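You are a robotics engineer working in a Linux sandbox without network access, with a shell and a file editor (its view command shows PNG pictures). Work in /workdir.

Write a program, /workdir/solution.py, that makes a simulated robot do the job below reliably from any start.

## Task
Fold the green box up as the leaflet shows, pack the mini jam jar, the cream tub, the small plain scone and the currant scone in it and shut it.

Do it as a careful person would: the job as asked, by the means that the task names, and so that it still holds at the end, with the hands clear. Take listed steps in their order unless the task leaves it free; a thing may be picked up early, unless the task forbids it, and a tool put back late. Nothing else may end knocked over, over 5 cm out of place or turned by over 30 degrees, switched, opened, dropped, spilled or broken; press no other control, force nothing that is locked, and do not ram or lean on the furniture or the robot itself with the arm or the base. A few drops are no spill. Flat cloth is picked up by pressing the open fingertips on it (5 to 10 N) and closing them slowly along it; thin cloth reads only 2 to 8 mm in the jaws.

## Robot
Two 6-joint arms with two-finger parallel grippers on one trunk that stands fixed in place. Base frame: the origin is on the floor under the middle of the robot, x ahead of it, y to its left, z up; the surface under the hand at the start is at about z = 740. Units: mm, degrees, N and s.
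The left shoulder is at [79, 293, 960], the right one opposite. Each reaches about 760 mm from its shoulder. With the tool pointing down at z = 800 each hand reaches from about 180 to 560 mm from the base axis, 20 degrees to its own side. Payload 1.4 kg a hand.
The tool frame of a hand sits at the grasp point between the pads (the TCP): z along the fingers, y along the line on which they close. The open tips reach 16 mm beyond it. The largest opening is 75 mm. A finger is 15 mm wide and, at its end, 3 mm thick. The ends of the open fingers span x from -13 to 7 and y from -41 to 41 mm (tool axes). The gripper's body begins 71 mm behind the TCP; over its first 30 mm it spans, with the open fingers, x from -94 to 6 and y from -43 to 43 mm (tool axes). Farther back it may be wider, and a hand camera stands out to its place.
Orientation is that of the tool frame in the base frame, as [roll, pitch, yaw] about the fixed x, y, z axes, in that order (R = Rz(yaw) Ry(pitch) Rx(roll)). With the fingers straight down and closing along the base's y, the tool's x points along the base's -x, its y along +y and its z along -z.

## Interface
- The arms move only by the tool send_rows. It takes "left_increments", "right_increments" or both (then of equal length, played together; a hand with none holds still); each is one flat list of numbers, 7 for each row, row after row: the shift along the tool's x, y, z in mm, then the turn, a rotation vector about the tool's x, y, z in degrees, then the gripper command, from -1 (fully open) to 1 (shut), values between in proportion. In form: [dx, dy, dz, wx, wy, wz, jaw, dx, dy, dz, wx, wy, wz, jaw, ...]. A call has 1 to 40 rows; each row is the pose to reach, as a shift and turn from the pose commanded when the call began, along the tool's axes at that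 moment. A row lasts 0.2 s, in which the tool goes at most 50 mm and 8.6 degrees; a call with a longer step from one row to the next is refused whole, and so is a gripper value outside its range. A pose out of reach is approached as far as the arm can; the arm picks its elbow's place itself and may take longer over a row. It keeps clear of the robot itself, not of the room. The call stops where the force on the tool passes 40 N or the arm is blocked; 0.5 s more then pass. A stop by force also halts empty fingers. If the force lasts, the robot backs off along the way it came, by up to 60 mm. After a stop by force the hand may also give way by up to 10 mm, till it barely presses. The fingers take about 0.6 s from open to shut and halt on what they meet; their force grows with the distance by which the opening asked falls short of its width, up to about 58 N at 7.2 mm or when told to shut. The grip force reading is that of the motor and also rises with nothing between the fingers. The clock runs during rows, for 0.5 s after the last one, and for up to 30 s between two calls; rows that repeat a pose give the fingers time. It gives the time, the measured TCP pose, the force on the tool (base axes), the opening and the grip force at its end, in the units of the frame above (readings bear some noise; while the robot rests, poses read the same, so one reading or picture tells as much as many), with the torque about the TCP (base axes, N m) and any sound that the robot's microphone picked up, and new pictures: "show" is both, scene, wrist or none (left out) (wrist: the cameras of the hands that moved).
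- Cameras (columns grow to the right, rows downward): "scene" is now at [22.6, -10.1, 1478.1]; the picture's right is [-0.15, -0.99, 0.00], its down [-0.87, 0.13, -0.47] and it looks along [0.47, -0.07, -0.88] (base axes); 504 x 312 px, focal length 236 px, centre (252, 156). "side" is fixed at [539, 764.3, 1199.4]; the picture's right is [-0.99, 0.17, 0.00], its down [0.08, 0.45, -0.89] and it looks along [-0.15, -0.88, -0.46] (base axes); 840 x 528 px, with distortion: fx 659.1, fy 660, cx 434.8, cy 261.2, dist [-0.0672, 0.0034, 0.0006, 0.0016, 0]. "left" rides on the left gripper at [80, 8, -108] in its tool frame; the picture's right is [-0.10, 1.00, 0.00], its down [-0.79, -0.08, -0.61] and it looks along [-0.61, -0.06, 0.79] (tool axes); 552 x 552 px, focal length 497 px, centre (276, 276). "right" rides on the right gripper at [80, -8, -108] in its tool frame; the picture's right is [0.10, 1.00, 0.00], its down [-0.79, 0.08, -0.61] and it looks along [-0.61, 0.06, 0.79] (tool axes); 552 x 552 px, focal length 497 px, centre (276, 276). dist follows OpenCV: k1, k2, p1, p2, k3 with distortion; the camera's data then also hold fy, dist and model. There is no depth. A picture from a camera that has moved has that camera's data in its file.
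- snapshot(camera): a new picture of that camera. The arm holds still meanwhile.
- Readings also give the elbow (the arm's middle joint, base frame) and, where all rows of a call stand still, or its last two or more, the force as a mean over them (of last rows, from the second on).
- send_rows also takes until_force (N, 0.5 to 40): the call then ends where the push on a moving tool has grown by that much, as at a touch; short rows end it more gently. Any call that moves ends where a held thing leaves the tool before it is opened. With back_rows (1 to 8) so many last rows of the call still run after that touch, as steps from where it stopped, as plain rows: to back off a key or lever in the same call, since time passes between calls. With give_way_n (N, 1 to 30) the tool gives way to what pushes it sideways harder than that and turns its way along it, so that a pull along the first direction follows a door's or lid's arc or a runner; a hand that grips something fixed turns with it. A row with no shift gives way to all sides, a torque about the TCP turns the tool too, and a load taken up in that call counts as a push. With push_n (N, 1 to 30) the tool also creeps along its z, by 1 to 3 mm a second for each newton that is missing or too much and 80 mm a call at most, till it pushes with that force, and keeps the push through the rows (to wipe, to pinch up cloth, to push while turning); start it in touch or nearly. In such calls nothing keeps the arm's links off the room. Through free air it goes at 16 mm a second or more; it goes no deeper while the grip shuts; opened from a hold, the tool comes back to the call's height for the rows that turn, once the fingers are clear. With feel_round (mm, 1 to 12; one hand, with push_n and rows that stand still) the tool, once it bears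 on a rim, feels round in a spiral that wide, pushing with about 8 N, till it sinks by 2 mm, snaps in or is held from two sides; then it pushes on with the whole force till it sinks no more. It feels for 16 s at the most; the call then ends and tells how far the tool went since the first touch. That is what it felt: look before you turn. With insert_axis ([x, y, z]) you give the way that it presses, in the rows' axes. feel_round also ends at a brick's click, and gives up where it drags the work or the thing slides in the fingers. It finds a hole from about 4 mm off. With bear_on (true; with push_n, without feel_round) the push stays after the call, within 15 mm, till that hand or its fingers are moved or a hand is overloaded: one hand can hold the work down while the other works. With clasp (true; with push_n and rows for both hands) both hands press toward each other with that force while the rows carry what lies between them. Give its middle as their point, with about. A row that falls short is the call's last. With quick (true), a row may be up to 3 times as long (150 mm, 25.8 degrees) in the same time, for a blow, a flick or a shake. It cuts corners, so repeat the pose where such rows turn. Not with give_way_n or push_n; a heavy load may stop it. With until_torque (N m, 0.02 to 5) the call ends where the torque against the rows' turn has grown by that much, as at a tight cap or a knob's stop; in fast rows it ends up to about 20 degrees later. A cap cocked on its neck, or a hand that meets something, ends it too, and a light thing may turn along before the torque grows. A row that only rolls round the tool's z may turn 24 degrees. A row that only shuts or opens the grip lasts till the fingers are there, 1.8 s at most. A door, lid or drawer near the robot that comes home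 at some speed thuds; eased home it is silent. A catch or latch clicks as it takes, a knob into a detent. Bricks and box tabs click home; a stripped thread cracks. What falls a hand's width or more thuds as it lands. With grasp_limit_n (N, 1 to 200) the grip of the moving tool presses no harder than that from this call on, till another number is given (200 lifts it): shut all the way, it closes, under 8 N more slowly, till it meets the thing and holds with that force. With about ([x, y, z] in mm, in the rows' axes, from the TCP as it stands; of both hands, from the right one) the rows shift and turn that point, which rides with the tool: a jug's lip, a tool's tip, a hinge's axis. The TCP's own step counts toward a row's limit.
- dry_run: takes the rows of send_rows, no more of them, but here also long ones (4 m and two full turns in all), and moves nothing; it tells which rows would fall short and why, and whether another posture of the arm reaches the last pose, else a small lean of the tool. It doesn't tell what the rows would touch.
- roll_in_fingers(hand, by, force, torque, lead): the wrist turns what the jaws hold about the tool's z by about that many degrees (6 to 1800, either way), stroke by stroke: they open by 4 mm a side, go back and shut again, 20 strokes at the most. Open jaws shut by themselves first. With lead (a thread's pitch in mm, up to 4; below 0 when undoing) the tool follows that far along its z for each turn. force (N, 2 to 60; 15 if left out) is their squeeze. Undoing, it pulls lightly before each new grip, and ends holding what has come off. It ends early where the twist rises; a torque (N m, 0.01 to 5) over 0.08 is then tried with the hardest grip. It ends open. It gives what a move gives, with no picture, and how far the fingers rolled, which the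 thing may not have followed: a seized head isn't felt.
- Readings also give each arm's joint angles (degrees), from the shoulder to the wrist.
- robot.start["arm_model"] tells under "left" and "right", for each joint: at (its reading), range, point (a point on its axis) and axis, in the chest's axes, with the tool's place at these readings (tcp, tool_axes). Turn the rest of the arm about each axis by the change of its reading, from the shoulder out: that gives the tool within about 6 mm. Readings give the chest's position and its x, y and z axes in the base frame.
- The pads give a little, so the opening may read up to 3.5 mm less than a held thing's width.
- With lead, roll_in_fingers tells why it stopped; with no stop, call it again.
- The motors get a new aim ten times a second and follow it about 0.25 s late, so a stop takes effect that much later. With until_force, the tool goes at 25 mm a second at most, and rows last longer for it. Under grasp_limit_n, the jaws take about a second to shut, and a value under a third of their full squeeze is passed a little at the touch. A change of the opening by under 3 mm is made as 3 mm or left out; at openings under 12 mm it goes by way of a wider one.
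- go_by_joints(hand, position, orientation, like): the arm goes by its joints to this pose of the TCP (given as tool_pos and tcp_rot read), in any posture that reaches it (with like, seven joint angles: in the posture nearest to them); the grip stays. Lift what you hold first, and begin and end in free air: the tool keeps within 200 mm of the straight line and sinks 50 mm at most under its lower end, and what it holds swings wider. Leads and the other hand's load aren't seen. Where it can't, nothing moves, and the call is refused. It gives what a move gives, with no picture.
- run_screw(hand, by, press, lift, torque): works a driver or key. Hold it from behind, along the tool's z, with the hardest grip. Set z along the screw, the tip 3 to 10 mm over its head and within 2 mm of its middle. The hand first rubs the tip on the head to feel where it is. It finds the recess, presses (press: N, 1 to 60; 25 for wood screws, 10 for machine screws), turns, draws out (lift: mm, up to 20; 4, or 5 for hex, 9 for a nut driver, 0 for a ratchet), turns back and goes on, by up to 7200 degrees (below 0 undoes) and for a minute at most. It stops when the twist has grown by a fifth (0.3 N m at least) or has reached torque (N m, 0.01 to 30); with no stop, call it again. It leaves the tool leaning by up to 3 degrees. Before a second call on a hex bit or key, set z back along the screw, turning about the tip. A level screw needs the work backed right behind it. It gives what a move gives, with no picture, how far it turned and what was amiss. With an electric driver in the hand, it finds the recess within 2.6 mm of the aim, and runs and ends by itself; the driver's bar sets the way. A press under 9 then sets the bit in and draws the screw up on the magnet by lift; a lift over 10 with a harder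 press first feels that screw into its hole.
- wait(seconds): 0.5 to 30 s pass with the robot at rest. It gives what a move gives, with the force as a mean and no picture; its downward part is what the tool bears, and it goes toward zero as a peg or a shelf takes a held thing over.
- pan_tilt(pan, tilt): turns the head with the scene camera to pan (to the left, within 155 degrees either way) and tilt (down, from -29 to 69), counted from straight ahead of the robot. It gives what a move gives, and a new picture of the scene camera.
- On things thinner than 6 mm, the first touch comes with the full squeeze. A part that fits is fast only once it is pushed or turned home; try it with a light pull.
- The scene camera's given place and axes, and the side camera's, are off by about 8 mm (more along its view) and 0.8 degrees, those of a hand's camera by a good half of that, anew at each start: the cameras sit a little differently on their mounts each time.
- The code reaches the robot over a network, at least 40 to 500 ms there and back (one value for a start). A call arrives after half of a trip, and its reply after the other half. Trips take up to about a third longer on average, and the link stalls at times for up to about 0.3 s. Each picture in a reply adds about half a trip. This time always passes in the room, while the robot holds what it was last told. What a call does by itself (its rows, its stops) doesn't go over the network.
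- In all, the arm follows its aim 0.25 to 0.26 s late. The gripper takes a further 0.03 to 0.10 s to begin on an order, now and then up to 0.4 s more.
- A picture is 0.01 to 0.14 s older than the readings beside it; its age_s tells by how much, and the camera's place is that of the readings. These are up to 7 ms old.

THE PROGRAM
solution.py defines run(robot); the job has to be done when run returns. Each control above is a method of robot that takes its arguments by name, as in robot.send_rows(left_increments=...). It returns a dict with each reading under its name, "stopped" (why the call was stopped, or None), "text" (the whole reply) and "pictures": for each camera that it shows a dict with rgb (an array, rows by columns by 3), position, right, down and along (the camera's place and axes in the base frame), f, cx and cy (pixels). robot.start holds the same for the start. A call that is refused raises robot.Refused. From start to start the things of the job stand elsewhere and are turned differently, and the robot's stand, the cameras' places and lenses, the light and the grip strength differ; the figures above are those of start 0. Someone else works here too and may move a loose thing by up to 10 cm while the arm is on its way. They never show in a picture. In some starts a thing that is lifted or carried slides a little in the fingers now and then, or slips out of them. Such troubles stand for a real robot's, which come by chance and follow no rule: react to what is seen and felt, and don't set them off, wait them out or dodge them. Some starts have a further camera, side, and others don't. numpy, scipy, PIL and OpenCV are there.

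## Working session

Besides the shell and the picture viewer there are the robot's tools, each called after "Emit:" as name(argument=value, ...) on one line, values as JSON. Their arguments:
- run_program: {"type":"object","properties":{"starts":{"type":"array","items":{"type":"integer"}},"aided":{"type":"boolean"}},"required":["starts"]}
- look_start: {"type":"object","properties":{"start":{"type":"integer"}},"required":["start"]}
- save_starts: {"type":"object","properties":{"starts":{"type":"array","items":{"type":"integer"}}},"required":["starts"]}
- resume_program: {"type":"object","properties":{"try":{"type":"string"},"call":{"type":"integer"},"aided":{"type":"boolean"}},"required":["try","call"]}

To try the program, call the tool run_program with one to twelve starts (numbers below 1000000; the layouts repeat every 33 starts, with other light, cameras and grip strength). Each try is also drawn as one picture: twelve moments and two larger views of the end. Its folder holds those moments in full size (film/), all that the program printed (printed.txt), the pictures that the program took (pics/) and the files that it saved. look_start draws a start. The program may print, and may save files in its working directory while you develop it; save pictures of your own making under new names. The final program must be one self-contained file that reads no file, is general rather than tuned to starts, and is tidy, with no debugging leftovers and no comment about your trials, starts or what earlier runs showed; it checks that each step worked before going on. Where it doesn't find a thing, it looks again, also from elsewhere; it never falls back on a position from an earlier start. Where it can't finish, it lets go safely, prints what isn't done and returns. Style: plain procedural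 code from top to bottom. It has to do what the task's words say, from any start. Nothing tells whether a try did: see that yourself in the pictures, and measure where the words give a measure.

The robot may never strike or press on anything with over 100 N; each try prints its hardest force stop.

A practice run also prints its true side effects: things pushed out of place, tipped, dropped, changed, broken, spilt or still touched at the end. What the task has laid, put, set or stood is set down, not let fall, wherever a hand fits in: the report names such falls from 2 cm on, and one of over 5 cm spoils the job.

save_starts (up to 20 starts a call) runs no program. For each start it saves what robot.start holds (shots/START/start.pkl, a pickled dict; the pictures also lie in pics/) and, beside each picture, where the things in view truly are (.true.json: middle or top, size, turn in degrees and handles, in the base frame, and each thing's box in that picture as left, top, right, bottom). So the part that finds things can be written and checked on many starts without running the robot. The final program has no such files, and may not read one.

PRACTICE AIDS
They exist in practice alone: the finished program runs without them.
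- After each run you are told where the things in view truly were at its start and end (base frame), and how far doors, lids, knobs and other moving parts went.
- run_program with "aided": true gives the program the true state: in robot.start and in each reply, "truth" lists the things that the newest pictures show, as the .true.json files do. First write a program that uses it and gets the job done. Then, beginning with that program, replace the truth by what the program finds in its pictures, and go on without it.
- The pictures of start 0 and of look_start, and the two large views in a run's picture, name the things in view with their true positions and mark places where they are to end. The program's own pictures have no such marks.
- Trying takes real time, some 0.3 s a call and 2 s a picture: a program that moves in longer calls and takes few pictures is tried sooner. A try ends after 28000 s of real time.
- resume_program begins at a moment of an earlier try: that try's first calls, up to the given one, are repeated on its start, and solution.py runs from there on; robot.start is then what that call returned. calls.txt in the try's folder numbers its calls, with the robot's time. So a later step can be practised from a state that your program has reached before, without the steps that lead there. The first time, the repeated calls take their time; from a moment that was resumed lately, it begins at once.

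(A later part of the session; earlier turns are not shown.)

Emit:
run_program(starts=[3024,3025,3026,3027,3028,3029,3030,3031,3032,3033,3034,3035])

```text
start 3024: the program ran to its end; ended at 1017 s after 504 calls; force stops 0; side effects: none; picture: runs/152_start3024/film.png
truly, at the start (base frame, mm): green box middle [354.0, -98.0, 741.0], turned -66.0 degrees; mini jam jar middle [296.0, -387.0, 761.0], turned 178.0 degrees; green box inside top [358.0, -96.0, 743.0], turned -66.0 degrees; cream tub middle [484.0, -531.0, 757.0], turned -179.0 degrees; small plain scone middle [545.0, 112.0, 758.0], turned -65.0 degrees; currant scone middle [364.0, 230.0, 758.0], turned 9.0 degrees; green box left outer wall middle [298.0, 27.0, 741.0], turned to 0.0 degrees (shut 90.0, open 0.0); green box left wall top middle [284.0, 60.0, 741.0], turned to 0.0 degrees (shut 90.0, open 0.0); green box right front ear middle [321.0, -252.0, 741.0], turned to -0.0 degrees (shut 90.0, open 0.0); green box left front ear middle [217.0, -19.0, 741.0], turned to -0.0 degrees (shut 90.0, open 0.0); green box left inner wall middle [269.0, 93.0, 741.0], turned to 0.0 degrees (shut 90.0, open 0.0); green box left back ear middle [387.0, 57.0, 741.0], turned to 0.0 degrees (shut 90.0, open 0.0); green box right wall top middle [425.0, -256.0, 741.0], turned to 0.0 degrees (shut 90.0, open 0.0); green box right outer wall middle [410.0, -222.0, 741.0], turned to 0.0 degrees (shut 90.0, open 0.0); green box right inner wall middle [439.0, -288.0, 741.0], turned to 0.0 degrees (shut 90.0, open 0.0); green box front wall middle [268.0, -136.0, 741.0], turned to 0.0 degrees (shut 90.0, open 0.0)
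truly, at the end (base frame, mm): green box middle [382.0, -83.0, 741.0], turned -89.0 degrees; mini jam jar middle [359.0, -130.0, 764.0], turned -145.0 degrees; green box inside top [386.0, -83.0, 743.0], turned -89.0 degrees; cream tub middle [408.0, -103.0, 760.0], turned 165.0 degrees; small plain scone middle [401.0, -40.0, 761.0], turned -41.0 degrees; currant scone middle [358.0, -67.0, 761.0], turned 52.0 degrees; striped candy cane middle [299.0, 334.0, 786.0], turned -90.0 degrees; gingerbread fence middle [299.0, 418.0, 770.0], turned -90.0 degrees; pointed fir biscuit middle [349.0, 372.0, 791.0], turned -90.0 degrees; flat-topped fir biscuit middle [349.0, 468.0, 785.0], turned -90.0 degrees; red door biscuit middle [299.0, 501.0, 777.0], turned -90.0 degrees; gingerbread side wall middle [399.0, 451.0, 784.0], turned -90.0 degrees; gingerbread chimney middle [399.0, 337.0, 784.0], turned -90.0 degrees; gingerbread roof panel middle [449.0, 420.0, 798.0], turned -90.0 degrees; slotted biscuit stand middle [399.0, 420.0, 751.0], turned -90.0 degrees; doorway gable middle [499.0, 420.0, 815.0], turned -90.0 degrees
truly, parts that move: green box left outer wall turns from 90 (shut) to 0 (open) degrees: 0 at the start, 0 to 90.4 on the way, 89.6 at the end; green box left wall top turns from 90 (shut) to 0 (open) degrees: 0 at the start, -1.1 to 98.5 on the way, 84.8 at the end; green box right front ear turns from 90 (shut) to 0 (open) degrees: -0 at the start, -75.6 to 172 on the way, 89.5 at the end; green box left front ear turns from 90 (shut) to 0 (open) degrees: -0 at the start, -75.6 to 172 on the way, 89.5 at the end; green box left inner wall turns from 90 (shut) to 0 (open) degrees: 0 at the start, -1 to 109.2 on the way, 94.5 at the end; green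 box left back ear turns from 90 (shut) to 0 (open) degrees: 0 at the start, -1.2 to 168.3 on the way, 89.6 at the end; green box right wall top turns from 90 (shut) to 0 (open) degrees: 0 at the start, 0 to 99.5 on the way, 82.1 at the end; green box right outer wall turns from 90 (shut) to 0 (open) degrees: 0 at the start, -0.1 to 90.4 on the way, 89.6 at the end

start 3025: the program ran to its end; ended at 1036 s after 492 calls; force stops 0; side effects: none; picture: runs/152_start3025/film.png
truly, at the start (base frame, mm): green box middle [401.0, 99.0, 741.0], turned -122.0 degrees; mini jam jar middle [558.0, -284.0, 761.0], turned 166.0 degrees; green box inside top [405.0, 97.0, 743.0], turned -122.0 degrees; cream tub middle [392.0, -247.0, 757.0], turned 117.0 degrees; small plain scone middle [406.0, 359.0, 758.0], turned -127.0 degrees; currant scone middle [661.0, 426.0, 758.0], turned 3.0 degrees; green box right inner wall middle [291.0, -78.0, 741.0], turned to 0.0 degrees (shut 90.0, open 0.0); green box right wall top middle [310.0, -48.0, 741.0], turned to 0.0 degrees (shut 90.0, open 0.0); green box front wall middle [321.0, 149.0, 741.0], turned to 0.0 degrees (shut 90.0, open 0.0); green box right outer wall middle [329.0, -17.0, 741.0], turned to 0.0 degrees (shut 90.0, open 0.0); green box right front ear middle [255.0, 40.0, 741.0], turned to -0.0 degrees (shut 90.0, open 0.0); green box left front ear middle [389.0, 257.0, 741.0], turned to -0.0 degrees (shut 90.0, open 0.0); green box right back ear middle [413.0, -58.0, 741.0], turned to 0.0 degrees (shut 90.0, open 0.0); green box left outer wall middle [473.0, 215.0, 741.0], turned to 0.0 degrees (shut 90.0, open 0.0); green box left wall top middle [493.0, 246.0, 741.0],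 turned to 0.0 degrees (shut 90.0, open 0.0); green box back wall middle [482.0, 49.0, 741.0], turned to -0.0 degrees (shut 90.0, open 0.0)
truly, at the end (base frame, mm): green box middle [385.0, 2.0, 741.0], turned -89.0 degrees; mini jam jar middle [405.0, -20.0, 764.0], turned 165.0 degrees; green box inside top [389.0, 2.0, 743.0], turned -89.0 degrees; cream tub middle [406.0, 43.0, 760.0], turned 113.0 degrees; small plain scone middle [360.0, -42.0, 761.0], turned -139.0 degrees; currant scone middle [361.0, 20.0, 761.0], turned -28.0 degrees; striped candy cane middle [399.0, 484.0, 786.0], turned -90.0 degrees; pointed fir biscuit middle [449.0, 522.0, 791.0], turned -90.0 degrees; gingerbread fence middle [399.0, 568.0, 770.0], turned -90.0 degrees; gingerbread chimney middle [499.0, 487.0, 784.0], turned -90.0 degrees; flat-topped fir biscuit middle [449.0, 618.0, 785.0], turned -90.0 degrees; red door biscuit middle [399.0, 651.0, 777.0], turned -90.0 degrees; gingerbread side wall middle [499.0, 601.0, 784.0], turned -90.0 degrees; slotted biscuit stand middle [499.0, 570.0, 751.0], turned -90.0 degrees; gingerbread roof panel middle [549.0, 570.0, 798.0], turned -90.0 degrees; green box left wall top middle [384.0, 102.0, 808.0], turned to 81.4 degrees (shut 90.0, open 0.0)
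truly, parts that move: green box right inner wall turns from 90 (shut) to 0 (open) degrees: 0 at the start, -0.1 to 108 on the way, 96.2 at the end; green box right wall top turns from 90 (shut) to 0 (open) degrees: 0 at the start, 0 to 98.4 on the way, 83.2 at the end; green box front wall turns from 90 (shut) to 0 (open) degrees: 0 at the start, 0 to 160.8 on the way, 89.3 at the end; green box right outer wall turns from 90 (shut) to 0 (open) degrees: 0 at the start, -0.1 to 90.4 on the way, 89.6 at the end; green box right front ear turns from 90 (shut) to 0 (open) degrees: -0 at the start, -76.2 to 172 on the way, 89.5 at the end; green box left front ear turns from 90 (shut) to 0 (open) degrees: -0 at the start, -76.2 to 172 on the way, 89.6 at the end; green box right back ear turns from 90 (shut) to 0 (open) degrees: 0 at the start, 0 to 172 on the way, 89.6 at the end; green box left outer wall turns from 90 (shut) to 0 (open) degrees: 0 at the start, -0.1 to 90.4 on the way, 89.6 at the end

start 3026: the program ran to its end; ended at 1085 s after 503 calls; force stops 0; side effects: none; picture: runs/152_start3026/film.png
truly, at the start (base frame, mm): green box middle [444.0, 213.0, 742.0], turned -59.0 degrees; mini jam jar middle [505.0, -182.0, 761.0], turned 75.0 degrees; green box inside top [447.0, 215.0, 743.0], turned -59.0 degrees; cream tub middle [433.0, -154.0, 757.0], turned -9.0 degrees; small plain scone middle [620.0, 322.0, 761.0], turned -52.0 degrees; currant scone middle [627.0, 425.0, 761.0], turned 0.0 degrees; striped candy cane middle [399.0, 534.0, 786.0], turned -90.0 degrees; green box right front ear middle [428.0, 56.0, 742.0], turned to -0.0 degrees (shut 90.0, open 0.0); green box front wall middle [362.0, 165.0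, 741.0], turned to 0.0 degrees (shut 90.0, open 0.0); green box left inner wall middle [337.0, 393.0, 742.0], turned to 0.0 degrees (shut 90.0, open 0.0); gingerbread fence middle [399.0, 618.0, 770.0], turned -90.0 degrees; pointed fir biscuit middle [449.0, 572.0, 791.0], turned -90.0 degrees; green box left wall top middle [356.0, 362.0, 742.0], turned to -0.0 degrees (shut 90.0, open 0.0); red door biscuit middle [399.0, 701.0, 777.0], turned -90.0 degrees; green box left outer wall middle [374.0, 331.0, 742.0], turned to 0.0 degrees (shut 90.0, open 0.0); green box right outer wall middle [513.0, 96.0, 742.0], turned to -0.0 degrees (shut 90.0, open 0.0)
truly, at the end (base frame, mm): green box middle [393.0, 5.0, 741.0], turned -90.0 degrees; mini jam jar middle [369.0, -41.0, 764.0], turned 59.0 degrees; green box inside top [397.0, 5.0, 743.0], turned -90.0 degrees; cream tub middle [368.0, 20.0, 760.0], turned -30.0 degrees; small plain scone middle [413.0, 49.0, 761.0], turned -53.0 degrees; currant scone middle [412.0, -11.0, 761.0], turned -12.0 degrees; striped candy cane middle [399.0, 534.0, 786.0], turned -90.0 degrees; pointed fir biscuit middle [449.0, 572.0, 791.0], turned -90.0 degrees; gingerbread chimney middle [499.0, 537.0, 784.0], turned -90.0 degrees; gingerbread fence middle [399.0, 618.0, 770.0], turned -90.0 degrees; flat-topped fir biscuit middle [449.0, 668.0, 785.0], turned -90.0 degrees; red door biscuit middle [399.0, 701.0, 777.0], turned -90.0 degrees; gingerbread side wall middle [499.0, 651.0, 784.0], turned -90.0 degrees; green box left wall top middle [393.0, 105.0, 808.0], turned to 81.7 degrees (shut 90.0, open 0.0); slotted biscuit stand middle [499.0, 620.0, 751.0], turned -90.0 degrees; gingerbread roof panel middle [549.0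, 620.0, 798.0], turned -90.0 degrees
truly, parts that move: green box right front ear turns from 90 (shut) to 0 (open) degrees: -0 at the start, -74.4 to 172 on the way, 89.5 at the end; green box front wall turns from 90 (shut) to 0 (open) degrees: 0 at the start, 0 to 160.3 on the way, 89.2 at the end; green box left inner wall turns from 90 (shut) to 0 (open) degrees: 0 at the start, 0 to 111 on the way, 97.6 at the end; green box left wall top turns from 90 (shut) to 0 (open) degrees: -0 at the start, -0.2 to 98.6 on the way, 81.7 at the end; green box left outer wall turns from 90 (shut) to 0 (open) degrees: 0 at the start, -0.1 to 90.4 on the way, 89.6 at the end; green box right outer wall turns from 90 (shut) to 0 (open) degrees: -0 at the start, -0 to 90.4 on the way, 89.6 at the end; green box left front ear turns from 90 (shut) to 0 (open) degrees: 0 at the start, -74.4 to 172 on the way, 89.6 at the end; green box left back ear turns from 90 (shut) to 0 (open) degrees: 0 at the start, -0.4 to 169.6 on the way, 89.6 at the end

start 3027: the program ran to its end; ended at 937 s after 480 calls; force stops 0; side effects: tea plain broken; picture: runs/152_start3027/film.png
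truly, at the start (base frame, mm): green box middle [396.0, -3.0, 741.0], turned -83.0 degrees; mini jam jar middle [533.0, -450.0, 761.0], turned -31.0 degrees; green box inside top [400.0, -3.0, 743.0], turned -83.0 degrees; cream tub middle [476.0, -316.0, 757.0], turned -110.0 degrees; small plain scone middle [584.0, 181.0, 760.0], turned 50.0 degrees; currant scone middle [527.0, 287.0, 758.0], turned -121.0 degrees; green box left front ear middle [288.0, 112.0, 741.0], turned to -0.0 degrees (shut 90.0, open 0.0); green box right front ear middle [319.0, -141.0, 741.0], turned to -0.0 degrees (shut 90.0, open 0.0); green box left outer wall middle [380.0, 132.0, 741.0], turned to -0.0 degrees (shut 90.0, open 0.0); green box left wall top middle [375.0, 168.0, 741.0], turned to 0.0 degrees (shut 90.0, open 0.0); green box left inner wall middle [371.0, 204.0, 741.0], turned to 0.0 degrees (shut 90.0, open 0.0); green box right outer wall middle [413.0, -139.0, 741.0], turned to -0.0 degrees (shut 90.0, open 0.0); green box front wall middle [302.0, -15.0, 741.0], turned to 0.0 degrees (shut 90.0, open 0.0); green box right wall top middle [417.0, -175.0, 741.0], turned to 0.0 degrees (shut 90.0, open 0.0); green box right inner wall middle [421.0, -211.0, 741.0], turned to 0.0 degrees (shut 90.0, open 0.0); green box left back ear middle [473.0, 134.0, 741.0], turned to 0.0 degrees (shut 90.0, open 0.0)
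truly, at the end (base frame, mm): green box middle [385.0, -33.0, 741.0], turned -91.0 degrees; mini jam jar middle [407.0, -55.0, 764.0], turned -14.0 degrees; green box inside top [389.0, -33.0, 743.0], turned -91.0 degrees; cream tub middle [407.0, 5.0, 760.0], turned -106.0 degrees; small plain scone middle [363.0, -16.0, 761.0], turned 59.0 degrees; currant scone middle [358.0, -76.0, 761.0], turned -126.0 degrees; striped candy cane middle [349.0, 384.0, 786.0], turned -90.0 degrees; gingerbread fence middle [349.0, 468.0, 770.0], turned -90.0 degrees; pointed fir biscuit middle [399.0, 422.0, 791.0], turned -90.0 degrees; red door biscuit middle [349.0, 551.0, 777.0], turned -90.0 degrees; flat-topped fir biscuit middle [399.0, 518.0, 785.0], turned -90.0 degrees; gingerbread chimney middle [449.0, 387.0, 784.0], turned -90.0 degrees; gingerbread side wall middle [449.0, 501.0, 784.0], turned -90.0 degrees; gingerbread roof panel middle [499.0, 470.0, 798.0], turned -90.0 degrees; slotted biscuit stand middle [449.0, 470.0, 751.0], turned -90.0 degrees; doorway gable middle [549.0, 470.0, 815.0], turned -90.0 degrees
truly, parts that move: green box left front ear turns from 90 (shut) to 0 (open) degrees: -0 at the start, -72.6 to 172 on the way, 89.5 at the end; green box right front ear turns from 90 (shut) to 0 (open) degrees: -0 at the start, -72.6 to 172 on the way, 89.5 at the end; green box left outer wall turns from 90 (shut) to 0 (open) degrees: -0 at the start, -0 to 90.4 on the way, 89.6 at the end; green box left wall top turns from 90 (shut) to 0 (open) degrees: 0 at the start, -1 to 98.4 on the way, 83.4 at the end; green box left inner wall turns from 90 (shut) to 0 (open) degrees: 0 at the start, -0.9 to 100.6 on the way, 95.9 at the end; green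 box right outer wall turns from 90 (shut) to 0 (open) degrees: -0 at the start, -0 to 90.4 on the way, 89.6 at the end; green box front wall turns from 90 (shut) to 0 (open) degrees: 0 at the start, 0 to 159.9 on the way, 89.2 at the end; green box right wall top turns from 90 (shut) to 0 (open) degrees: 0 at the start, 0 to 98.4 on the way, 82 at the end

start 3028: the program ran to its end; ended at 1013 s after 487 calls; force stops 0; side effects: none; picture: runs/152_start3028/film.png
truly, at the start (base frame, mm): green box middle [390.0, 30.0, 741.0], turned -89.0 degrees; mini jam jar middle [422.0, -294.0, 761.0], turned -10.0 degrees; green box inside top [394.0, 30.0, 743.0], turned -89.0 degrees; cream tub middle [518.0, -263.0, 757.0], turned -53.0 degrees; small plain scone middle [592.0, 225.0, 758.0], turned 76.0 degrees; currant scone middle [330.0, 327.0, 758.0], turned 57.0 degrees; green box left front ear middle [295.0, 156.0, 741.0], turned to -0.0 degrees (shut 90.0, open 0.0); green box front wall middle [295.0, 29.0, 741.0], turned to 0.0 degrees (shut 90.0, open 0.0); green box left outer wall middle [388.0, 167.0, 741.0], turned to 0.0 degrees (shut 90.0, open 0.0); green box left wall top middle [388.0, 203.0, 741.0], turned to 0.0 degrees (shut 90.0, open 0.0); green box left inner wall middle [387.0, 239.0, 741.0], turned to 0.0 degrees (shut 90.0, open 0.0); green box right front ear middle [298.0, -98.0, 741.0], turned to -0.0 degrees (shut 90.0, open 0.0); green box left back ear middle [481.0, 159.0, 741.0], turned to 0.0 degrees (shut 90.0, open 0.0); green box back wall middle [484.0, 31.0, 741.0], turned to -0.0 degrees (shut 90.0, open 0.0); green box right outer wall middle [391.0, -106.0, 741.0], turned to 0.0 degrees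 (shut 90.0, open 0.0); green box right inner wall middle [392.0, -179.0, 741.0], turned to 0.0 degrees (shut 90.0, open 0.0)
truly, at the end (base frame, mm): green box middle [396.0, 5.0, 741.0], turned -90.0 degrees; mini jam jar middle [419.0, -16.0, 764.0], turned -10.0 degrees; green box inside top [400.0, 5.0, 743.0], turned -90.0 degrees; cream tub middle [373.0, -41.0, 760.0], turned -58.0 degrees; small plain scone middle [418.0, 50.0, 761.0], turned 86.0 degrees; currant scone middle [374.0, 24.0, 761.0], turned 32.0 degrees; striped candy cane middle [349.0, 434.0, 786.0], turned -90.0 degrees; pointed fir biscuit middle [399.0, 472.0, 791.0], turned -90.0 degrees; gingerbread fence middle [349.0, 518.0, 770.0], turned -90.0 degrees; gingerbread chimney middle [449.0, 437.0, 784.0], turned -90.0 degrees; flat-topped fir biscuit middle [399.0, 568.0, 785.0], turned -90.0 degrees; red door biscuit middle [349.0, 601.0, 777.0], turned -90.0 degrees; gingerbread side wall middle [449.0, 551.0, 784.0], turned -90.0 degrees; gingerbread roof panel middle [499.0, 520.0, 798.0], turned -90.0 degrees; slotted biscuit stand middle [449.0, 520.0, 751.0], turned -90.0 degrees; doorway gable middle [549.0, 520.0, 815.0], turned -90.0 degrees
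truly, parts that move: green box left front ear turns from 90 (shut) to 0 (open) degrees: -0 at the start, -74.1 to 172 on the way, 89.6 at the end; green box front wall turns from 90 (shut) to 0 (open) degrees: 0 at the start, 0 to 160.1 on the way, 89.2 at the end; green box left outer wall turns from 90 (shut) to 0 (open) degrees: 0 at the start, 0 to 90.4 on the way, 89.7 at the end; green box left wall top turns from 90 (shut) to 0 (open) degrees: 0 at the start, 0 to 98.4 on the way, 80.9 at the end; green box left inner wall turns from 90 (shut) to 0 (open) degrees: 0 at the start, 0 to 110.4 on the way, 98.4 at the end; green box right front ear turns from 90 (shut) to 0 (open) degrees: -0 at the start, -74.1 to 172 on the way, 89.5 at the end; green box left back ear turns from 90 (shut) to 0 (open) degrees: 0 at the start, 0 to 172 on the way, 89.6 at the end; green box back wall turns from 90 (shut) to 0 (open) degrees: -0 at the start, -0 to 91.1 on the way, 91.1 at the end

start 3029: the program ran to its end; ended at 955 s after 493 calls; force stops 0; side effects: none; picture: runs/152_start3029/film.png
truly, at the start (base frame, mm): green box middle [457.0, 42.0, 741.0], turned -96.0 degrees; mini jam jar middle [290.0, -259.0, 761.0], turned 164.0 degrees; green box inside top [461.0, 42.0, 743.0], turned -96.0 degrees; cream tub middle [424.0, -299.0, 757.0], turned -113.0 degrees; small plain scone middle [603.0, 259.0, 758.0], turned 43.0 degrees; currant scone middle [299.0, 279.0, 758.0], turned -99.0 degrees; green box right front ear middle [351.0, -75.0, 741.0], turned to -0.0 degrees (shut 90.0, open 0.0); green box left front ear middle [377.0, 179.0, 741.0], turned to -0.0 degrees (shut 90.0, open 0.0); green box front wall middle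 [363.0, 52.0, 741.0], turned to 0.0 degrees (shut 90.0, open 0.0); green box right wall top middle [439.0, -129.0, 741.0], turned to 0.0 degrees (shut 90.0, open 0.0); green box right inner wall middle [435.0, -165.0, 741.0], turned to 0.0 degrees (shut 90.0, open 0.0); green box right outer wall middle [443.0, -93.0, 741.0], turned to 0.0 degrees (shut 90.0, open 0.0); green box left outer wall middle [471.0, 178.0, 741.0], turned to 0.0 degrees (shut 90.0, open 0.0); green box left wall top middle [475.0, 214.0, 741.0], turned to 0.0 degrees (shut 90.0, open 0.0); green box left inner wall middle [479.0, 250.0, 741.0], turned to 0.0 degrees (shut 90.0, open 0.0); green box right back ear middle [536.0, -94.0, 741.0], turned to 0.0 degrees (shut 90.0, open 0.0)
truly, at the end (base frame, mm): green box middle [390.0, 9.0, 741.0], turned -91.0 degrees; mini jam jar middle [411.0, -12.0, 764.0], turned 108.0 degrees; green box inside top [394.0, 9.0, 743.0], turned -91.0 degrees; cream tub middle [366.0, -37.0, 760.0], turned -115.0 degrees; small plain scone middle [366.0, 26.0, 761.0], turned 47.0 degrees; currant scone middle [411.0, 53.0, 761.0], turned -47.0 degrees; striped candy cane middle [349.0, 434.0, 786.0], turned -90.0 degrees; pointed fir biscuit middle [399.0, 472.0, 791.0], turned -90.0 degrees; gingerbread fence middle [349.0, 518.0, 770.0], turned -90.0 degrees; gingerbread chimney middle [449.0, 437.0, 784.0], turned -90.0 degrees; flat-topped fir biscuit middle [399.0, 568.0, 785.0], turned -90.0 degrees; red door biscuit middle [349.0, 601.0, 777.0], turned -90.0 degrees; gingerbread side wall middle [449.0, 551.0, 784.0], turned -90.0 degrees; gingerbread roof panel middle [499.0, 520.0, 798.0], turned -90.0 degrees; slotted biscuit stand middle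 [449.0, 520.0, 751.0], turned -90.0 degrees; doorway gable middle [549.0, 520.0, 815.0], turned -90.0 degrees
truly, parts that move: green box right front ear turns from 90 (shut) to 0 (open) degrees: -0 at the start, -74.4 to 172 on the way, 89.5 at the end; green box left front ear turns from 90 (shut) to 0 (open) degrees: -0 at the start, -74.4 to 172 on the way, 89.5 at the end; green box front wall turns from 90 (shut) to 0 (open) degrees: 0 at the start, 0 to 160.2 on the way, 89.2 at the end; green box right wall top turns from 90 (shut) to 0 (open) degrees: 0 at the start, -0.1 to 98.3 on the way, 81.7 at the end; green box right inner wall turns from 90 (shut) to 0 (open) degrees: 0 at the start, -0.1 to 109.9 on the way, 97.6 at the end; green box right outer wall turns from 90 (shut) to 0 (open) degrees: 0 at the start, 0 to 90.4 on the way, 89.6 at the end; green box left outer wall turns from 90 (shut) to 0 (open) degrees: 0 at the start, 0 to 90.4 on the way, 89.6 at the end; green box left wall top turns from 90 (shut) to 0 (open) degrees: 0 at the start, -0.6 to 99.4 on the way, 83.5 at the end

start 3030: the program ran to its end; ended at 899 s after 451 calls; force stops 0; side effects: none; picture: runs/152_start3030/film.png
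truly, at the start (base frame, mm): green box middle [416.0, 23.0, 741.0], turned -81.0 degrees; mini jam jar middle [575.0, -191.0, 761.0], turned 15.0 degrees; green box inside top [420.0, 24.0, 743.0], turned -81.0 degrees; cream tub middle [491.0, -281.0, 757.0], turned 134.0 degrees; small plain scone middle [697.0, 355.0, 758.0], turned -123.0 degrees; currant scone middle [683.0, 260.0, 758.0], turned 21.0 degrees; green box left inner wall middle [385.0, 229.0, 741.0], turned to 0.0 degrees (shut 90.0, open 0.0); green box left wall top middle [390.0, 194.0, 741.0], turned to 0.0 degrees (shut 90.0, open 0.0); green box left outer wall middle [396.0, 158.0, 741.0], turned to 0.0 degrees (shut 90.0, open 0.0); green box left front ear middle [305.0, 135.0, 741.0], turned to -0.0 degrees (shut 90.0, open 0.0); green box left back ear middle [489.0, 163.0, 741.0], turned to 0.0 degrees (shut 90.0, open 0.0); green box front wall middle [323.0, 9.0, 741.0], turned to 0.0 degrees (shut 90.0, open 0.0); striped candy cane middle [399.0, 484.0, 786.0], turned -90.0 degrees; green box back wall middle [510.0, 37.0, 741.0], turned to -0.0 degrees (shut 90.0, open 0.0); green box left lid wing middle [585.0, 166.0, 741.0], turned to 0.0 degrees (shut 90.0, open 0.0); gingerbread chimney middle [499.0, 487.0, 784.0], turned -90.0 degrees
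truly, at the end (base frame, mm): green box middle [390.0, 3.0, 741.0], turned -91.0 degrees; mini jam jar middle [367.0, 18.0, 764.0], turned 3.0 degrees; green box inside top [394.0, 3.0, 743.0], turned -91.0 degrees; cream tub middle [366.0, -42.0, 760.0], turned 130.0 degrees; small plain scone middle [409.0, -14.0, 761.0], turned -130.0 degrees; currant scone middle [414.0, 47.0, 761.0], turned 25.0 degrees; striped candy cane middle [399.0, 484.0, 786.0], turned -90.0 degrees; pointed fir biscuit middle [449.0, 522.0, 791.0], turned -90.0 degrees; gingerbread fence middle [399.0, 568.0, 770.0], turned -90.0 degrees; gingerbread chimney middle [499.0, 487.0, 784.0], turned -90.0 degrees; flat-topped fir biscuit middle [449.0, 618.0, 785.0], turned -90.0 degrees; red door biscuit middle [399.0, 651.0, 777.0], turned -90.0 degrees; gingerbread side wall middle [499.0, 601.0, 784.0], turned -90.0 degrees; slotted biscuit stand middle [499.0, 570.0, 751.0], turned -90.0 degrees; gingerbread roof panel middle [549.0, 570.0, 798.0], turned -90.0 degrees; green box left wall top middle [393.0, 104.0, 808.0], turned to 82.5 degrees (shut 90.0, open 0.0)
truly, parts that move: green box left inner wall turns from 90 (shut) to 0 (open) degrees: 0 at the start, 0 to 111.4 on the way, 96.8 at the end; green box left wall top turns from 90 (shut) to 0 (open) degrees: 0 at the start, -0.1 to 98.4 on the way, 82.5 at the end; green box left outer wall turns from 90 (shut) to 0 (open) degrees: 0 at the start, 0 to 90.4 on the way, 89.6 at the end; green box left front ear turns from 90 (shut) to 0 (open) degrees: -0 at the start, -74.6 to 172 on the way, 89.5 at the end; green box left back ear turns from 90 (shut) to 0 (open) degrees: 0 at the start, -1.2 to 170.3 on the way, 89.6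 at the end; green box front wall turns from 90 (shut) to 0 (open) degrees: 0 at the start, 0 to 160.4 on the way, 89.2 at the end; green box back wall turns from 90 (shut) to 0 (open) degrees: -0 at the start, -0 to 91.1 on the way, 91.1 at the end; green box left lid wing turns from 90 (shut) to 0 (open) degrees: 0 at the start, 0 to 172 on the way, 90.7 at the end

start 3031: the program ran to its end; ended at 1095 s after 462 calls; force stops 0; side effects: none; picture: runs/152_start3031/film.png
truly, at the start (base frame, mm): green box middle [444.0, 16.0, 741.0], turned -100.0 degrees; mini jam jar middle [551.0, -327.0, 761.0], turned -97.0 degrees; green box inside top [448.0, 15.0, 743.0], turned -100.0 degrees; cream tub middle [473.0, -338.0, 757.0], turned 38.0 degrees; small plain scone middle [501.0, 325.0, 758.0], turned -63.0 degrees; currant scone middle [647.0, 267.0, 758.0], turned 115.0 degrees; striped candy cane middle [349.0, 434.0, 786.0], turned -90.0 degrees; gingerbread fence middle [349.0, 518.0, 770.0], turned -90.0 degrees; pointed fir biscuit middle [399.0, 472.0, 791.0], turned -90.0 degrees; red door biscuit middle [349.0, 601.0, 777.0], turned -90.0 degrees; flat-topped fir biscuit middle [399.0, 568.0, 785.0], turned -90.0 degrees; gingerbread chimney middle [449.0, 437.0, 784.0], turned -90.0 degrees; gingerbread side wall middle [449.0, 551.0, 784.0], turned -90.0 degrees; gingerbread roof panel middle [499.0, 520.0, 798.0], turned -90.0 degrees; slotted biscuit stand middle [449.0, 520.0, 751.0], turned -90.0 degrees; doorway gable middle [549.0, 520.0, 815.0], turned -90.0 degrees
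truly, at the end (base frame, mm): green box middle [390.0, 9.0, 741.0], turned -90.0 degrees; mini jam jar middle [410.0, -11.0, 764.0], turned -93.0 degrees; green box inside top [394.0, 9.0, 743.0], turned -90.0 degrees; cream tub middle [409.0, 52.0, 760.0], turned 80.0 degrees; small plain scone middle [367.0, 27.0, 761.0], turned -67.0 degrees; currant scone middle [368.0, -33.0, 761.0], turned 116.0 degrees; striped candy cane middle [349.0, 434.0, 786.0], turned -90.0 degrees; pointed fir biscuit middle [399.0, 472.0, 791.0], turned -90.0 degrees; gingerbread fence middle [349.0, 518.0, 770.0], turned -90.0 degrees; gingerbread chimney middle [449.0, 437.0, 784.0], turned -90.0 degrees; flat-topped fir biscuit middle [399.0, 568.0, 785.0], turned -90.0 degrees; red door biscuit middle [349.0, 601.0, 777.0], turned -90.0 degrees; gingerbread side wall middle [449.0, 551.0, 784.0], turned -90.0 degrees; gingerbread roof panel middle [499.0, 520.0, 798.0], turned -90.0 degrees; slotted biscuit stand middle [449.0, 520.0, 751.0], turned -90.0 degrees; doorway gable middle [549.0, 520.0, 815.0], turned -90.0 degrees
truly, parts that move: green box front wall turns from 90 (shut) to 0 (open) degrees: 0 at the start, 0 to 160.2 on the way, 89.2 at the end; green box right front ear turns from 90 (shut) to 0 (open) degrees: -0 at the start, -74.6 to 172 on the way, 89.5 at the end; green box right outer wall turns from 90 (shut) to 0 (open) degrees: 0 at the start, -0.1 to 90.4 on the way, 89.6 at the end; green box back wall turns from 90 (shut) to 0 (open) degrees: -0 at the start, -0 to 91.8 on the way, 91.1 at the end; green box left front ear turns from 90 (shut) to 0 (open) degrees: -0 at the start, -74.6 to 172 on the way, 89.7 at the end; green box left outer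 wall turns from 90 (shut) to 0 (open) degrees: 0 at the start, 0 to 90.4 on the way, 89.6 at the end; green box right wall top turns from 90 (shut) to 0 (open) degrees: 0 at the start, 0 to 98.4 on the way, 82 at the end; green box right back ear turns from 90 (shut) to 0 (open) degrees: 0 at the start, 0 to 172 on the way, 89.6 at the end

start 3032: the program ran to its end; ended at 1409 s after 561 calls; force stops 0; side effects: none; picture: runs/152_start3032/film.png
truly, at the start (base frame, mm): green box middle [471.0, 192.0, 742.0], turned -47.0 degrees; mini jam jar middle [352.0, -271.0, 761.0], turned -131.0 degrees; green box inside top [474.0, 195.0, 744.0], turned -47.0 degrees; cream tub middle [219.0, 62.0, 757.0], turned 8.0 degrees; small plain scone middle [273.0, 431.0, 758.0], turned -168.0 degrees; currant scone middle [447.0, 449.0, 758.0], turned 175.0 degrees; green box front wall middle [402.0, 128.0, 743.0], turned to 0.0 degrees (shut 90.0, open 0.0); striped candy cane middle [299.0, 534.0, 786.0], turned -90.0 degrees; green box left inner wall middle [329.0, 345.0, 742.0], turned to 0.1 degrees (shut 90.0, open 0.0); green box left wall top middle [353.0, 319.0, 742.0], turned to 0.1 degrees (shut 90.0, open 0.0); gingerbread chimney middle [399.0, 537.0, 784.0], turned -90.0 degrees; green box left front ear middle [316.0, 222.0, 742.0], turned to -0.0 degrees (shut 90.0, open 0.0); green box right front ear middle [490.0, 35.0, 744.0], turned to 1.2 degrees (shut 90.0, open 0.0); green box left outer wall middle [378.0, 292.0, 742.0], turned to 0.2 degrees (shut 90.0, open 0.0); pointed fir biscuit middle [349.0, 572.0, 791.0], turned -90.0 degrees; green box left back ear middle [453.0, 349.0, 742.0], turned to 0.2 degrees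 (shut 90.0, open 0.0)
truly, at the end (base frame, mm): green box middle [384.0, 160.0, 741.0], turned -89.0 degrees; mini jam jar middle [408.0, 141.0, 764.0], turned -136.0 degrees; green box inside top [388.0, 160.0, 743.0], turned -89.0 degrees; cream tub middle [364.0, 112.0, 760.0], turned -147.0 degrees; small plain scone middle [403.0, 208.0, 761.0], turned 138.0 degrees; currant scone middle [363.0, 179.0, 761.0], turned 85.0 degrees; striped candy cane middle [299.0, 534.0, 786.0], turned -90.0 degrees; green box left wall top middle [382.0, 260.0, 807.0], turned to 92.7 degrees (shut 90.0, open 0.0); gingerbread chimney middle [399.0, 537.0, 784.0], turned -90.0 degrees; pointed fir biscuit middle [349.0, 572.0, 791.0], turned -90.0 degrees; green box left front ear middle [348.0, 260.0, 773.0], turned to 89.6 degrees (shut 90.0, open 0.0); green box left outer wall middle [382.0, 264.0, 775.0], turned to 89.6 degrees (shut 90.0, open 0.0); green box left lid wing middle [383.0, 251.0, 781.0], turned to 92.1 degrees (shut 90.0, open 0.0); green box left inner wall middle [382.0, 257.0, 775.0], turned to 86.6 degrees (shut 90.0, open 0.0); gingerbread fence middle [299.0, 618.0, 770.0], turned -90.0 degrees; green box left back ear middle [416.0, 261.0, 773.0], turned to 89.6 degrees (shut 90.0, open 0.0)
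truly, parts that move: green box front wall turns from 90 (shut) to 0 (open) degrees: 0 at the start, 0 to 159.1 on the way, 89.6 at the end; green box left inner wall turns from 90 (shut) to 0 (open) degrees: 0.1 at the start, 0 to 110.1 on the way, 86.6 at the end; green box left wall top turns from 90 (shut) to 0 (open) degrees: 0.1 at the start, 0.1 to 98.3 on the way, 92.7 at the end; green box left front ear turns from 90 (shut) to 0 (open) degrees: -0 at the start, -70.3 to 172 on the way, 89.6 at the end; green box right front ear turns from 90 (shut) to 0 (open) degrees: 1.2 at the start, -70.3 to 172 on the way, 89.5 at the end; green box left outer wall turns from 90 (shut) to 0 (open) degrees: 0.2 at the start, -0.1 to 90.4 on the way, 89.6 at the end; green box left back ear turns from 90 (shut) to 0 (open) degrees: 0.2 at the start, 0.2 to 172 on the way, 89.6 at the end; green box back wall turns from 90 (shut) to 0 (open) degrees: 0.1 at the start, -0 to 92.2 on the way, 90.8 at the end

start 3033: the program ran to its end; ended at 907 s after 470 calls; force stops 0; side effects: none; picture: runs/152_start3033/film.png
truly, at the start (base frame, mm): green box middle [410.0, 76.0, 741.0], turned -123.0 degrees; mini jam jar middle [512.0, -274.0, 761.0], turned 15.0 degrees; green box inside top [413.0, 73.0, 743.0], turned -123.0 degrees; cream tub middle [630.0, -213.0, 757.0], turned -10.0 degrees; small plain scone middle [700.0, 181.0, 758.0], turned -36.0 degrees; currant scone middle [569.0, 355.0, 758.0], turned 56.0 degrees; striped candy cane middle [399.0, 434.0, 786.0], turned -90.0 degrees; gingerbread fence middle [399.0, 518.0, 770.0], turned -90.0 degrees; red door biscuit middle [399.0, 601.0, 777.0], turned -90.0 degrees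; green box right inner wall middle [297.0, -100.0, 741.0], turned to 0.0 degrees (shut 90.0, open 0.0); green box right wall top middle [316.0, -70.0, 741.0], turned to 0.0 degrees (shut 90.0, open 0.0); flat-topped fir biscuit middle [449.0, 568.0, 785.0], turned -90.0 degrees; green box right outer wall middle [336.0, -39.0, 741.0], turned to 0.0 degrees (shut 90.0, open 0.0); pointed fir biscuit middle [449.0, 472.0, 791.0], turned -90.0 degrees; green box right back ear middle [419.0, -82.0, 741.0], turned to 0.0 degrees (shut 90.0, open 0.0); gingerbread side wall middle [499.0, 551.0, 784.0], turned -90.0 degrees
truly, at the end (base frame, mm): green box middle [398.0, 2.0, 741.0], turned -89.0 degrees; mini jam jar middle [422.0, -17.0, 764.0], turned 12.0 degrees; green box inside top [402.0, 2.0, 743.0], turned -89.0 degrees; cream tub middle [375.0, 16.0, 760.0], turned -19.0 degrees; small plain scone middle [376.0, -45.0, 761.0], turned -26.0 degrees; currant scone middle [421.0, 47.0, 761.0], turned 8.0 degrees; striped candy cane middle [399.0, 434.0, 786.0], turned -90.0 degrees; gingerbread fence middle [399.0, 518.0, 770.0], turned -90.0 degrees; pointed fir biscuit middle [449.0, 472.0, 791.0], turned -90.0 degrees; gingerbread chimney middle [499.0, 437.0, 784.0], turned -90.0 degrees; red door biscuit middle [399.0, 601.0, 777.0], turned -90.0 degrees; flat-topped fir biscuit middle [449.0, 568.0, 785.0], turned -90.0 degrees; gingerbread side wall middle [499.0, 551.0, 784.0], turned -90.0 degrees; gingerbread roof panel middle [549.0, 520.0, 798.0], turned -90.0 degrees; slotted biscuit stand middle [499.0, 520.0, 751.0], turned -90.0 degrees; green box left wall top middle [397.0, 103.0, 808.0], turned to 81.9 degrees (shut 90.0, open 0.0)
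truly, parts that move: green box right inner wall turns from 90 (shut) to 0 (open) degrees: 0 at the start, -0.1 to 109.2 on the way, 97.4 at the end; green box right wall top turns from 90 (shut) to 0 (open) degrees: 0 at the start, -0.1 to 98.4 on the way, 82 at the end; green box right outer wall turns from 90 (shut) to 0 (open) degrees: 0 at the start, 0 to 90.4 on the way, 89.6 at the end; green box right back ear turns from 90 (shut) to 0 (open) degrees: 0 at the start, 0 to 172 on the way, 89.6 at the end; green box right front ear turns from 90 (shut) to 0 (open) degrees: -0 at the start, -74.7 to 172 on the way, 89.5 at the end; green box right lid wing turns from 90 (shut) to 0 (open) degrees: 0 at the start, 0 to 172 on the way, 90.3 at the end; green box back wall turns from 90 (shut) to 0 (open) degrees: -0 at the start, -0 to 91.1 on the way, 91.1 at the end; green box left front ear turns from 90 (shut) to 0 (open) degrees: -0 at the start, -74.7 to 172 on the way, 89.5 at the end

start 3034: the program ran to its end; ended at 1023 s after 508 calls; force stops 0; side effects: tea plain broken; picture: runs/152_start3034/film.png
truly, at the start (base frame, mm): green box middle [346.0, 54.0, 741.0], turned -60.0 degrees; mini jam jar middle [538.0, -256.0, 761.0], turned -79.0 degrees; green box inside top [350.0, 56.0, 743.0], turned -60.0 degrees; cream tub middle [445.0, -400.0, 757.0], turned 22.0 degrees; small plain scone middle [571.0, 214.0, 761.0], turned 112.0 degrees; currant scone middle [382.0, 332.0, 758.0], turned 131.0 degrees; green box left back ear middle [364.0, 211.0, 741.0], turned to 0.0 degrees (shut 90.0, open 0.0); green box left outer wall middle [279.0, 173.0, 741.0], turned to 0.0 degrees (shut 90.0, open 0.0); green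 box left wall top middle [261.0, 204.0, 741.0], turned to 0.0 degrees (shut 90.0, open 0.0); green box left inner wall middle [243.0, 235.0, 741.0], turned to 0.0 degrees (shut 90.0, open 0.0); green box left lid wing middle [452.0, 249.0, 741.0], turned to 0.0 degrees (shut 90.0, open 0.0); green box back wall middle [428.0, 101.0, 742.0], turned to 0.0 degrees (shut 90.0, open 0.0); green box right front ear middle [328.0, -103.0, 741.0], turned to -0.0 degrees (shut 90.0, open 0.0); green box left front ear middle [202.0, 119.0, 741.0], turned to -0.0 degrees (shut 90.0, open 0.0); green box lid middle [509.0, 147.0, 741.0], turned to -0.0 degrees (shut 90.0, open 0.0); green box right wall top middle [432.0, -96.0, 741.0], turned to -0.0 degrees (shut 90.0, open 0.0)
truly, at the end (base frame, mm): green box middle [396.0, 2.0, 741.0], turned -90.0 degrees; mini jam jar middle [417.0, -18.0, 764.0], turned -85.0 degrees; green box inside top [400.0, 2.0, 743.0], turned -90.0 degrees; cream tub middle [419.0, 43.0, 760.0], turned 41.0 degrees; small plain scone middle [373.0, 19.0, 761.0], turned 123.0 degrees; currant scone middle [371.0, -41.0, 761.0], turned 124.0 degrees; striped candy cane middle [349.0, 434.0, 786.0], turned -90.0 degrees; pointed fir biscuit middle [399.0, 472.0, 791.0], turned -90.0 degrees; gingerbread fence middle [349.0, 518.0, 770.0], turned -90.0 degrees; gingerbread chimney middle [449.0, 437.0, 784.0], turned -90.0 degrees; flat-topped fir biscuit middle [399.0, 568.0, 785.0], turned -90.0 degrees; red door biscuit middle [349.0, 601.0, 777.0], turned -90.0 degrees; gingerbread side wall middle [449.0, 551.0, 784.0], turned -90.0 degrees; gingerbread roof panel middle [499.0, 520.0, 798.0], turned -90.0 degrees; slotted biscuit stand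 middle [449.0, 520.0, 751.0], turned -90.0 degrees; doorway gable middle [549.0, 520.0, 815.0], turned -90.0 degrees
truly, parts that move: green box left back ear turns from 90 (shut) to 0 (open) degrees: 0 at the start, -1.2 to 169.7 on the way, 89.6 at the end; green box left outer wall turns from 90 (shut) to 0 (open) degrees: 0 at the start, 0 to 90.4 on the way, 89.6 at the end; green box left wall top turns from 90 (shut) to 0 (open) degrees: 0 at the start, -0.4 to 98.5 on the way, 83.1 at the end; green box left inner wall turns from 90 (shut) to 0 (open) degrees: 0 at the start, -0.3 to 108.9 on the way, 96.2 at the end; green box left lid wing turns from 90 (shut) to 0 (open) degrees: 0 at the start, 0 to 172 on the way, 90.6 at the end; green box back wall turns from 90 (shut) to 0 (open) degrees: 0 at the start, 0 to 91.1 on the way, 91.1 at the end; green box right front ear turns from 90 (shut) to 0 (open) degrees: -0 at the start, -73.6 to 172 on the way, 89.5 at the end; green box left front ear turns from 90 (shut) to 0 (open) degrees: -0 at the start, -73.6 to 172 on the way, 89.5 at the end

start 3035: the program ran to its end; ended at 990 s after 492 calls; force stops 0; side effects: none; picture: runs/152_start3035/film.png
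truly, at the start (base frame, mm): green box middle [301.0, -2.0, 741.0], turned -52.0 degrees; mini jam jar middle [311.0, -241.0, 761.0], turned 64.0 degrees; green box inside top [304.0, 0.0, 743.0], turned -52.0 degrees; cream tub middle [502.0, -240.0, 757.0], turned 9.0 degrees; small plain scone middle [474.0, 366.0, 758.0], turned -26.0 degrees; currant scone middle [373.0, 301.0, 758.0], turned -18.0 degrees; green box right front ear middle [307.0, -160.0, 741.0], turned to -0.0 degrees (shut 90.0, open 0.0); green box right outer wall middle [385.0, -109.0, 741.0], turned to 0.0 degrees (shut 90.0, open 0.0); green box right wall top middle [408.0, -138.0, 741.0], turned to 0.0 degrees (shut 90.0, open 0.0); green box front wall middle [227.0, -61.0, 741.0], turned to 0.0 degrees (shut 90.0, open 0.0); green box right inner wall middle [430.0, -166.0, 741.0], turned to 0.0 degrees (shut 90.0, open 0.0); green box left back ear middle [294.0, 155.0, 741.0], turned to 0.0 degrees (shut 90.0, open 0.0); green box right back ear middle [453.0, -44.0, 741.0], turned to 0.0 degrees (shut 90.0, open 0.0); green box left outer wall middle [216.0, 105.0, 741.0], turned to 0.0 degrees (shut 90.0, open 0.0); green box left lid wing middle [376.0, 206.0, 741.0], turned to 0.0 degrees (shut 90.0, open 0.0); green box back wall middle [375.0, 56.0, 741.0], turned to -0.0 degrees (shut 90.0, open 0.0)
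truly, at the end (base frame, mm): green box middle [387.0, 5.0, 741.0], turned -90.0 degrees; mini jam jar middle [410.0, 45.0, 764.0], turned 30.0 degrees; green box inside top [391.0, 5.0, 743.0], turned -90.0 degrees; cream tub middle [408.0, -15.0, 760.0], turned 1.0 degrees; small plain scone middle [360.0, 22.0, 761.0], turned -35.0 degrees; currant scone middle [361.0, -37.0, 761.0], turned -19.0 degrees; striped candy cane middle [299.0, 484.0, 786.0], turned -90.0 degrees; pointed fir biscuit middle [349.0, 522.0, 791.0], turned -90.0 degrees; gingerbread chimney middle [399.0, 487.0, 784.0], turned -90.0 degrees; gingerbread fence middle [299.0, 568.0, 770.0], turned -90.0 degrees; flat-topped fir biscuit middle [349.0, 618.0, 785.0], turned -90.0 degrees; gingerbread roof panel middle [449.0, 570.0, 798.0], turned -90.0 degrees; gingerbread side wall middle [399.0, 601.0, 784.0], turned -90.0 degrees; slotted biscuit stand middle [399.0, 570.0, 751.0], turned -90.0 degrees; red door biscuit middle [299.0, 651.0, 777.0], turned -90.0 degrees; doorway gable middle [499.0, 570.0, 815.0], turned -90.0 degrees
truly, parts that move: green box right front ear turns from 90 (shut) to 0 (open) degrees: -0 at the start, -73.7 to 172 on the way, 89.5 at the end; green box right outer wall turns from 90 (shut) to 0 (open) degrees: 0 at the start, 0 to 90.4 on the way, 89.6 at the end; green box right wall top turns from 90 (shut) to 0 (open) degrees: 0 at the start, 0 to 98.3 on the way, 81.9 at the end; green box front wall turns from 90 (shut) to 0 (open) degrees: 0 at the start, 0 to 160 on the way, 89.2 at the end; green box right inner wall turns from 90 (shut) to 0 (open) degrees: 0 at the start, 0 to 111.3 on the way, 97.4 at the end; green box left back ear turns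 from 90 (shut) to 0 (open) degrees: 0 at the start, 0 to 172 on the way, 89.6 at the end; green box right back ear turns from 90 (shut) to 0 (open) degrees: 0 at the start, 0 to 172 on the way, 89.6 at the end; green box left outer wall turns from 90 (shut) to 0 (open) degrees: 0 at the start, 0 to 90.4 on the way, 89.6 at the end
```

```bash
cd /workdir && for s in 3027 3034; do echo == $s; cat runs/152_start$s/printed.txt | tail -8; ls runs/152_start$s; done; cat tools/grips.py | head -60; sed -n '/^def holds/,/^def set_down/p' solution.py
```

```text
== 3027
calls.txt
film
film.png
pics
printed.txt
solution.py
== 3034
calls.txt
film
film.png
pics
printed.txt
solution.py
import sys,glob,re
for pat in sys.argv[1:]:
  for f in sorted(glob.glob(f'/workdir/runs/{pat}_*/log.txt')):
    out=[]
    for l in open(f):
        m=re.search(r'(closed|put) (\w+) scone (\S+) .* gap (\S+)',l)
        if m: out.append((f'| {m[2][0]} ' if m[1]=='closed' else '>')+f'{m[4]}/{m[3]}')
        elif ' STOP ' in l and 'bring' in l: out.append('STOP')
    print(f.split('/')[-2],' '.join(out))
def holds(hand):
    """Whether a thing is in the jaws. If they feel next to nothing, they are read again at rest, and then
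    shut a little farther to find out."""
    for attempt in range(4):
        gap, force = S.reply[hand + "_finger_gap"], S.reply[hand + "_grasp_force"]
        if force >= 1 or gap < 33 or attempt == 3:
            break
        if attempt == 0:
            call("wait", seconds=0.5)
        else:
            set_jaws(hand, gap - 3.2)
    return force >= 1 and 33 <= gap < 66


def bring(hand, *poses, step=22):
    """Take the held thing through poses. Returns whether it is still in the jaws."""
    for _ in range(2):
        if not holds(hand) or move(hand, *[changed(p, gap=here(hand)[6]) for p in poses],
                                   step=step, spin=5, again=False):
            break
        poses = S.to_go[hand]
    kept = holds(hand)
    if S.held and not kept:
        S.things[S.held[1]], S.held = tip(hand)[:2], None
    return kept


def grip(hand, name, p):
    """Go down round a thing and lift it. Returns whether it came along."""
    move(hand, p, step=12)
    if tip(hand)[2] < p[2] + 8:
        gap, force = GRIPS[THINGS[name]]
        set_jaws(hand, gap, grasp_limit_n=force)
        if bring(hand, changed(p, z=LIFTED), step=12):
            S.held = hand, name, p
            return True
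    set_jaws(hand, 75, grasp_limit_n=200)
    return False


def pick(name, hands, leans):
    """Take a thing up, looking for it anew if it has gone. Returns the hand and its lean, or None
    if these hands and leans do not get at it."""
    tried = []
    for attempt in range(8):
        cost, hand, yaw, lean = best_grasp(name, S.things[name], hands, leans, tried)
        if np.isinf(cost):
            return None
        rest(OTHER[hand])
        view = viewpoint(hand, np.r_[S.things[name], 30], 150, yaw, sight=(-45, 0, 124))
        travel(hand, grasp_pose(S.things[name], yaw, lean, z=62) if view is None else view)
        place = spot_closely(hand, name)
        if place is not None:
            S.things[name], p = place, grasp_pose(place, yaw, lean)
            if crowding(hand, p, name) > cost + 5:
                continue
            travel(hand, changed(p, z=58), 100)
            if (attempt > 3 or still_there(hand, name)) and grip(hand, name, p):
                return hand, lean
        tried.append(yaw)
        find_things([name])
    raise Failed(f"the {name} could not be picked up")


def laden_crowding(hand, name, p):
    """By how many mm a hand, and the thing in it, come too near to anything else."""
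    lack = [66 - np.linalg.norm(p[:2] - place) for other, place in S.things.items() if other != name and p[2] < 64]
    lack += [38 - room(S.air_room, p)] if p[2] < 150 else []
    return crowding(hand, changed(p, gap=50), name) + max([0, *lack])


def carry(hand, name, p):
    """Carry the held thing to above a pose. It goes round what is in the way rather than high over it."""
    way, least = (p - here(hand))[:3] * (1, 1, 0), np.inf
    aside = np.cross(Z, way) / max(np.linalg.norm(way), 1)
    for height, detour in [*itertools.product((LIFTED, 66, 100), (0, 60, -60, 130, -130)), (160, 0)]:
        cost = (height / 40) ** 2 + abs(detour) / 50
        if cost < least:
            start, end = changed(here(hand), z=height), changed(p, z=height)
            middle = changed((start + end) / 2, detour * aside)
            poses = [eased(hand, q) for q in [*line(start, middle, 45), *line(middle, end, 45)[1:]]]
            cost += max(laden_crowding(hand, name, q) for q in poses[1:])
            if cost <= least:
                least, best = cost, poses
    return bring(hand, *best)


def set_down(hand, name, p):
```

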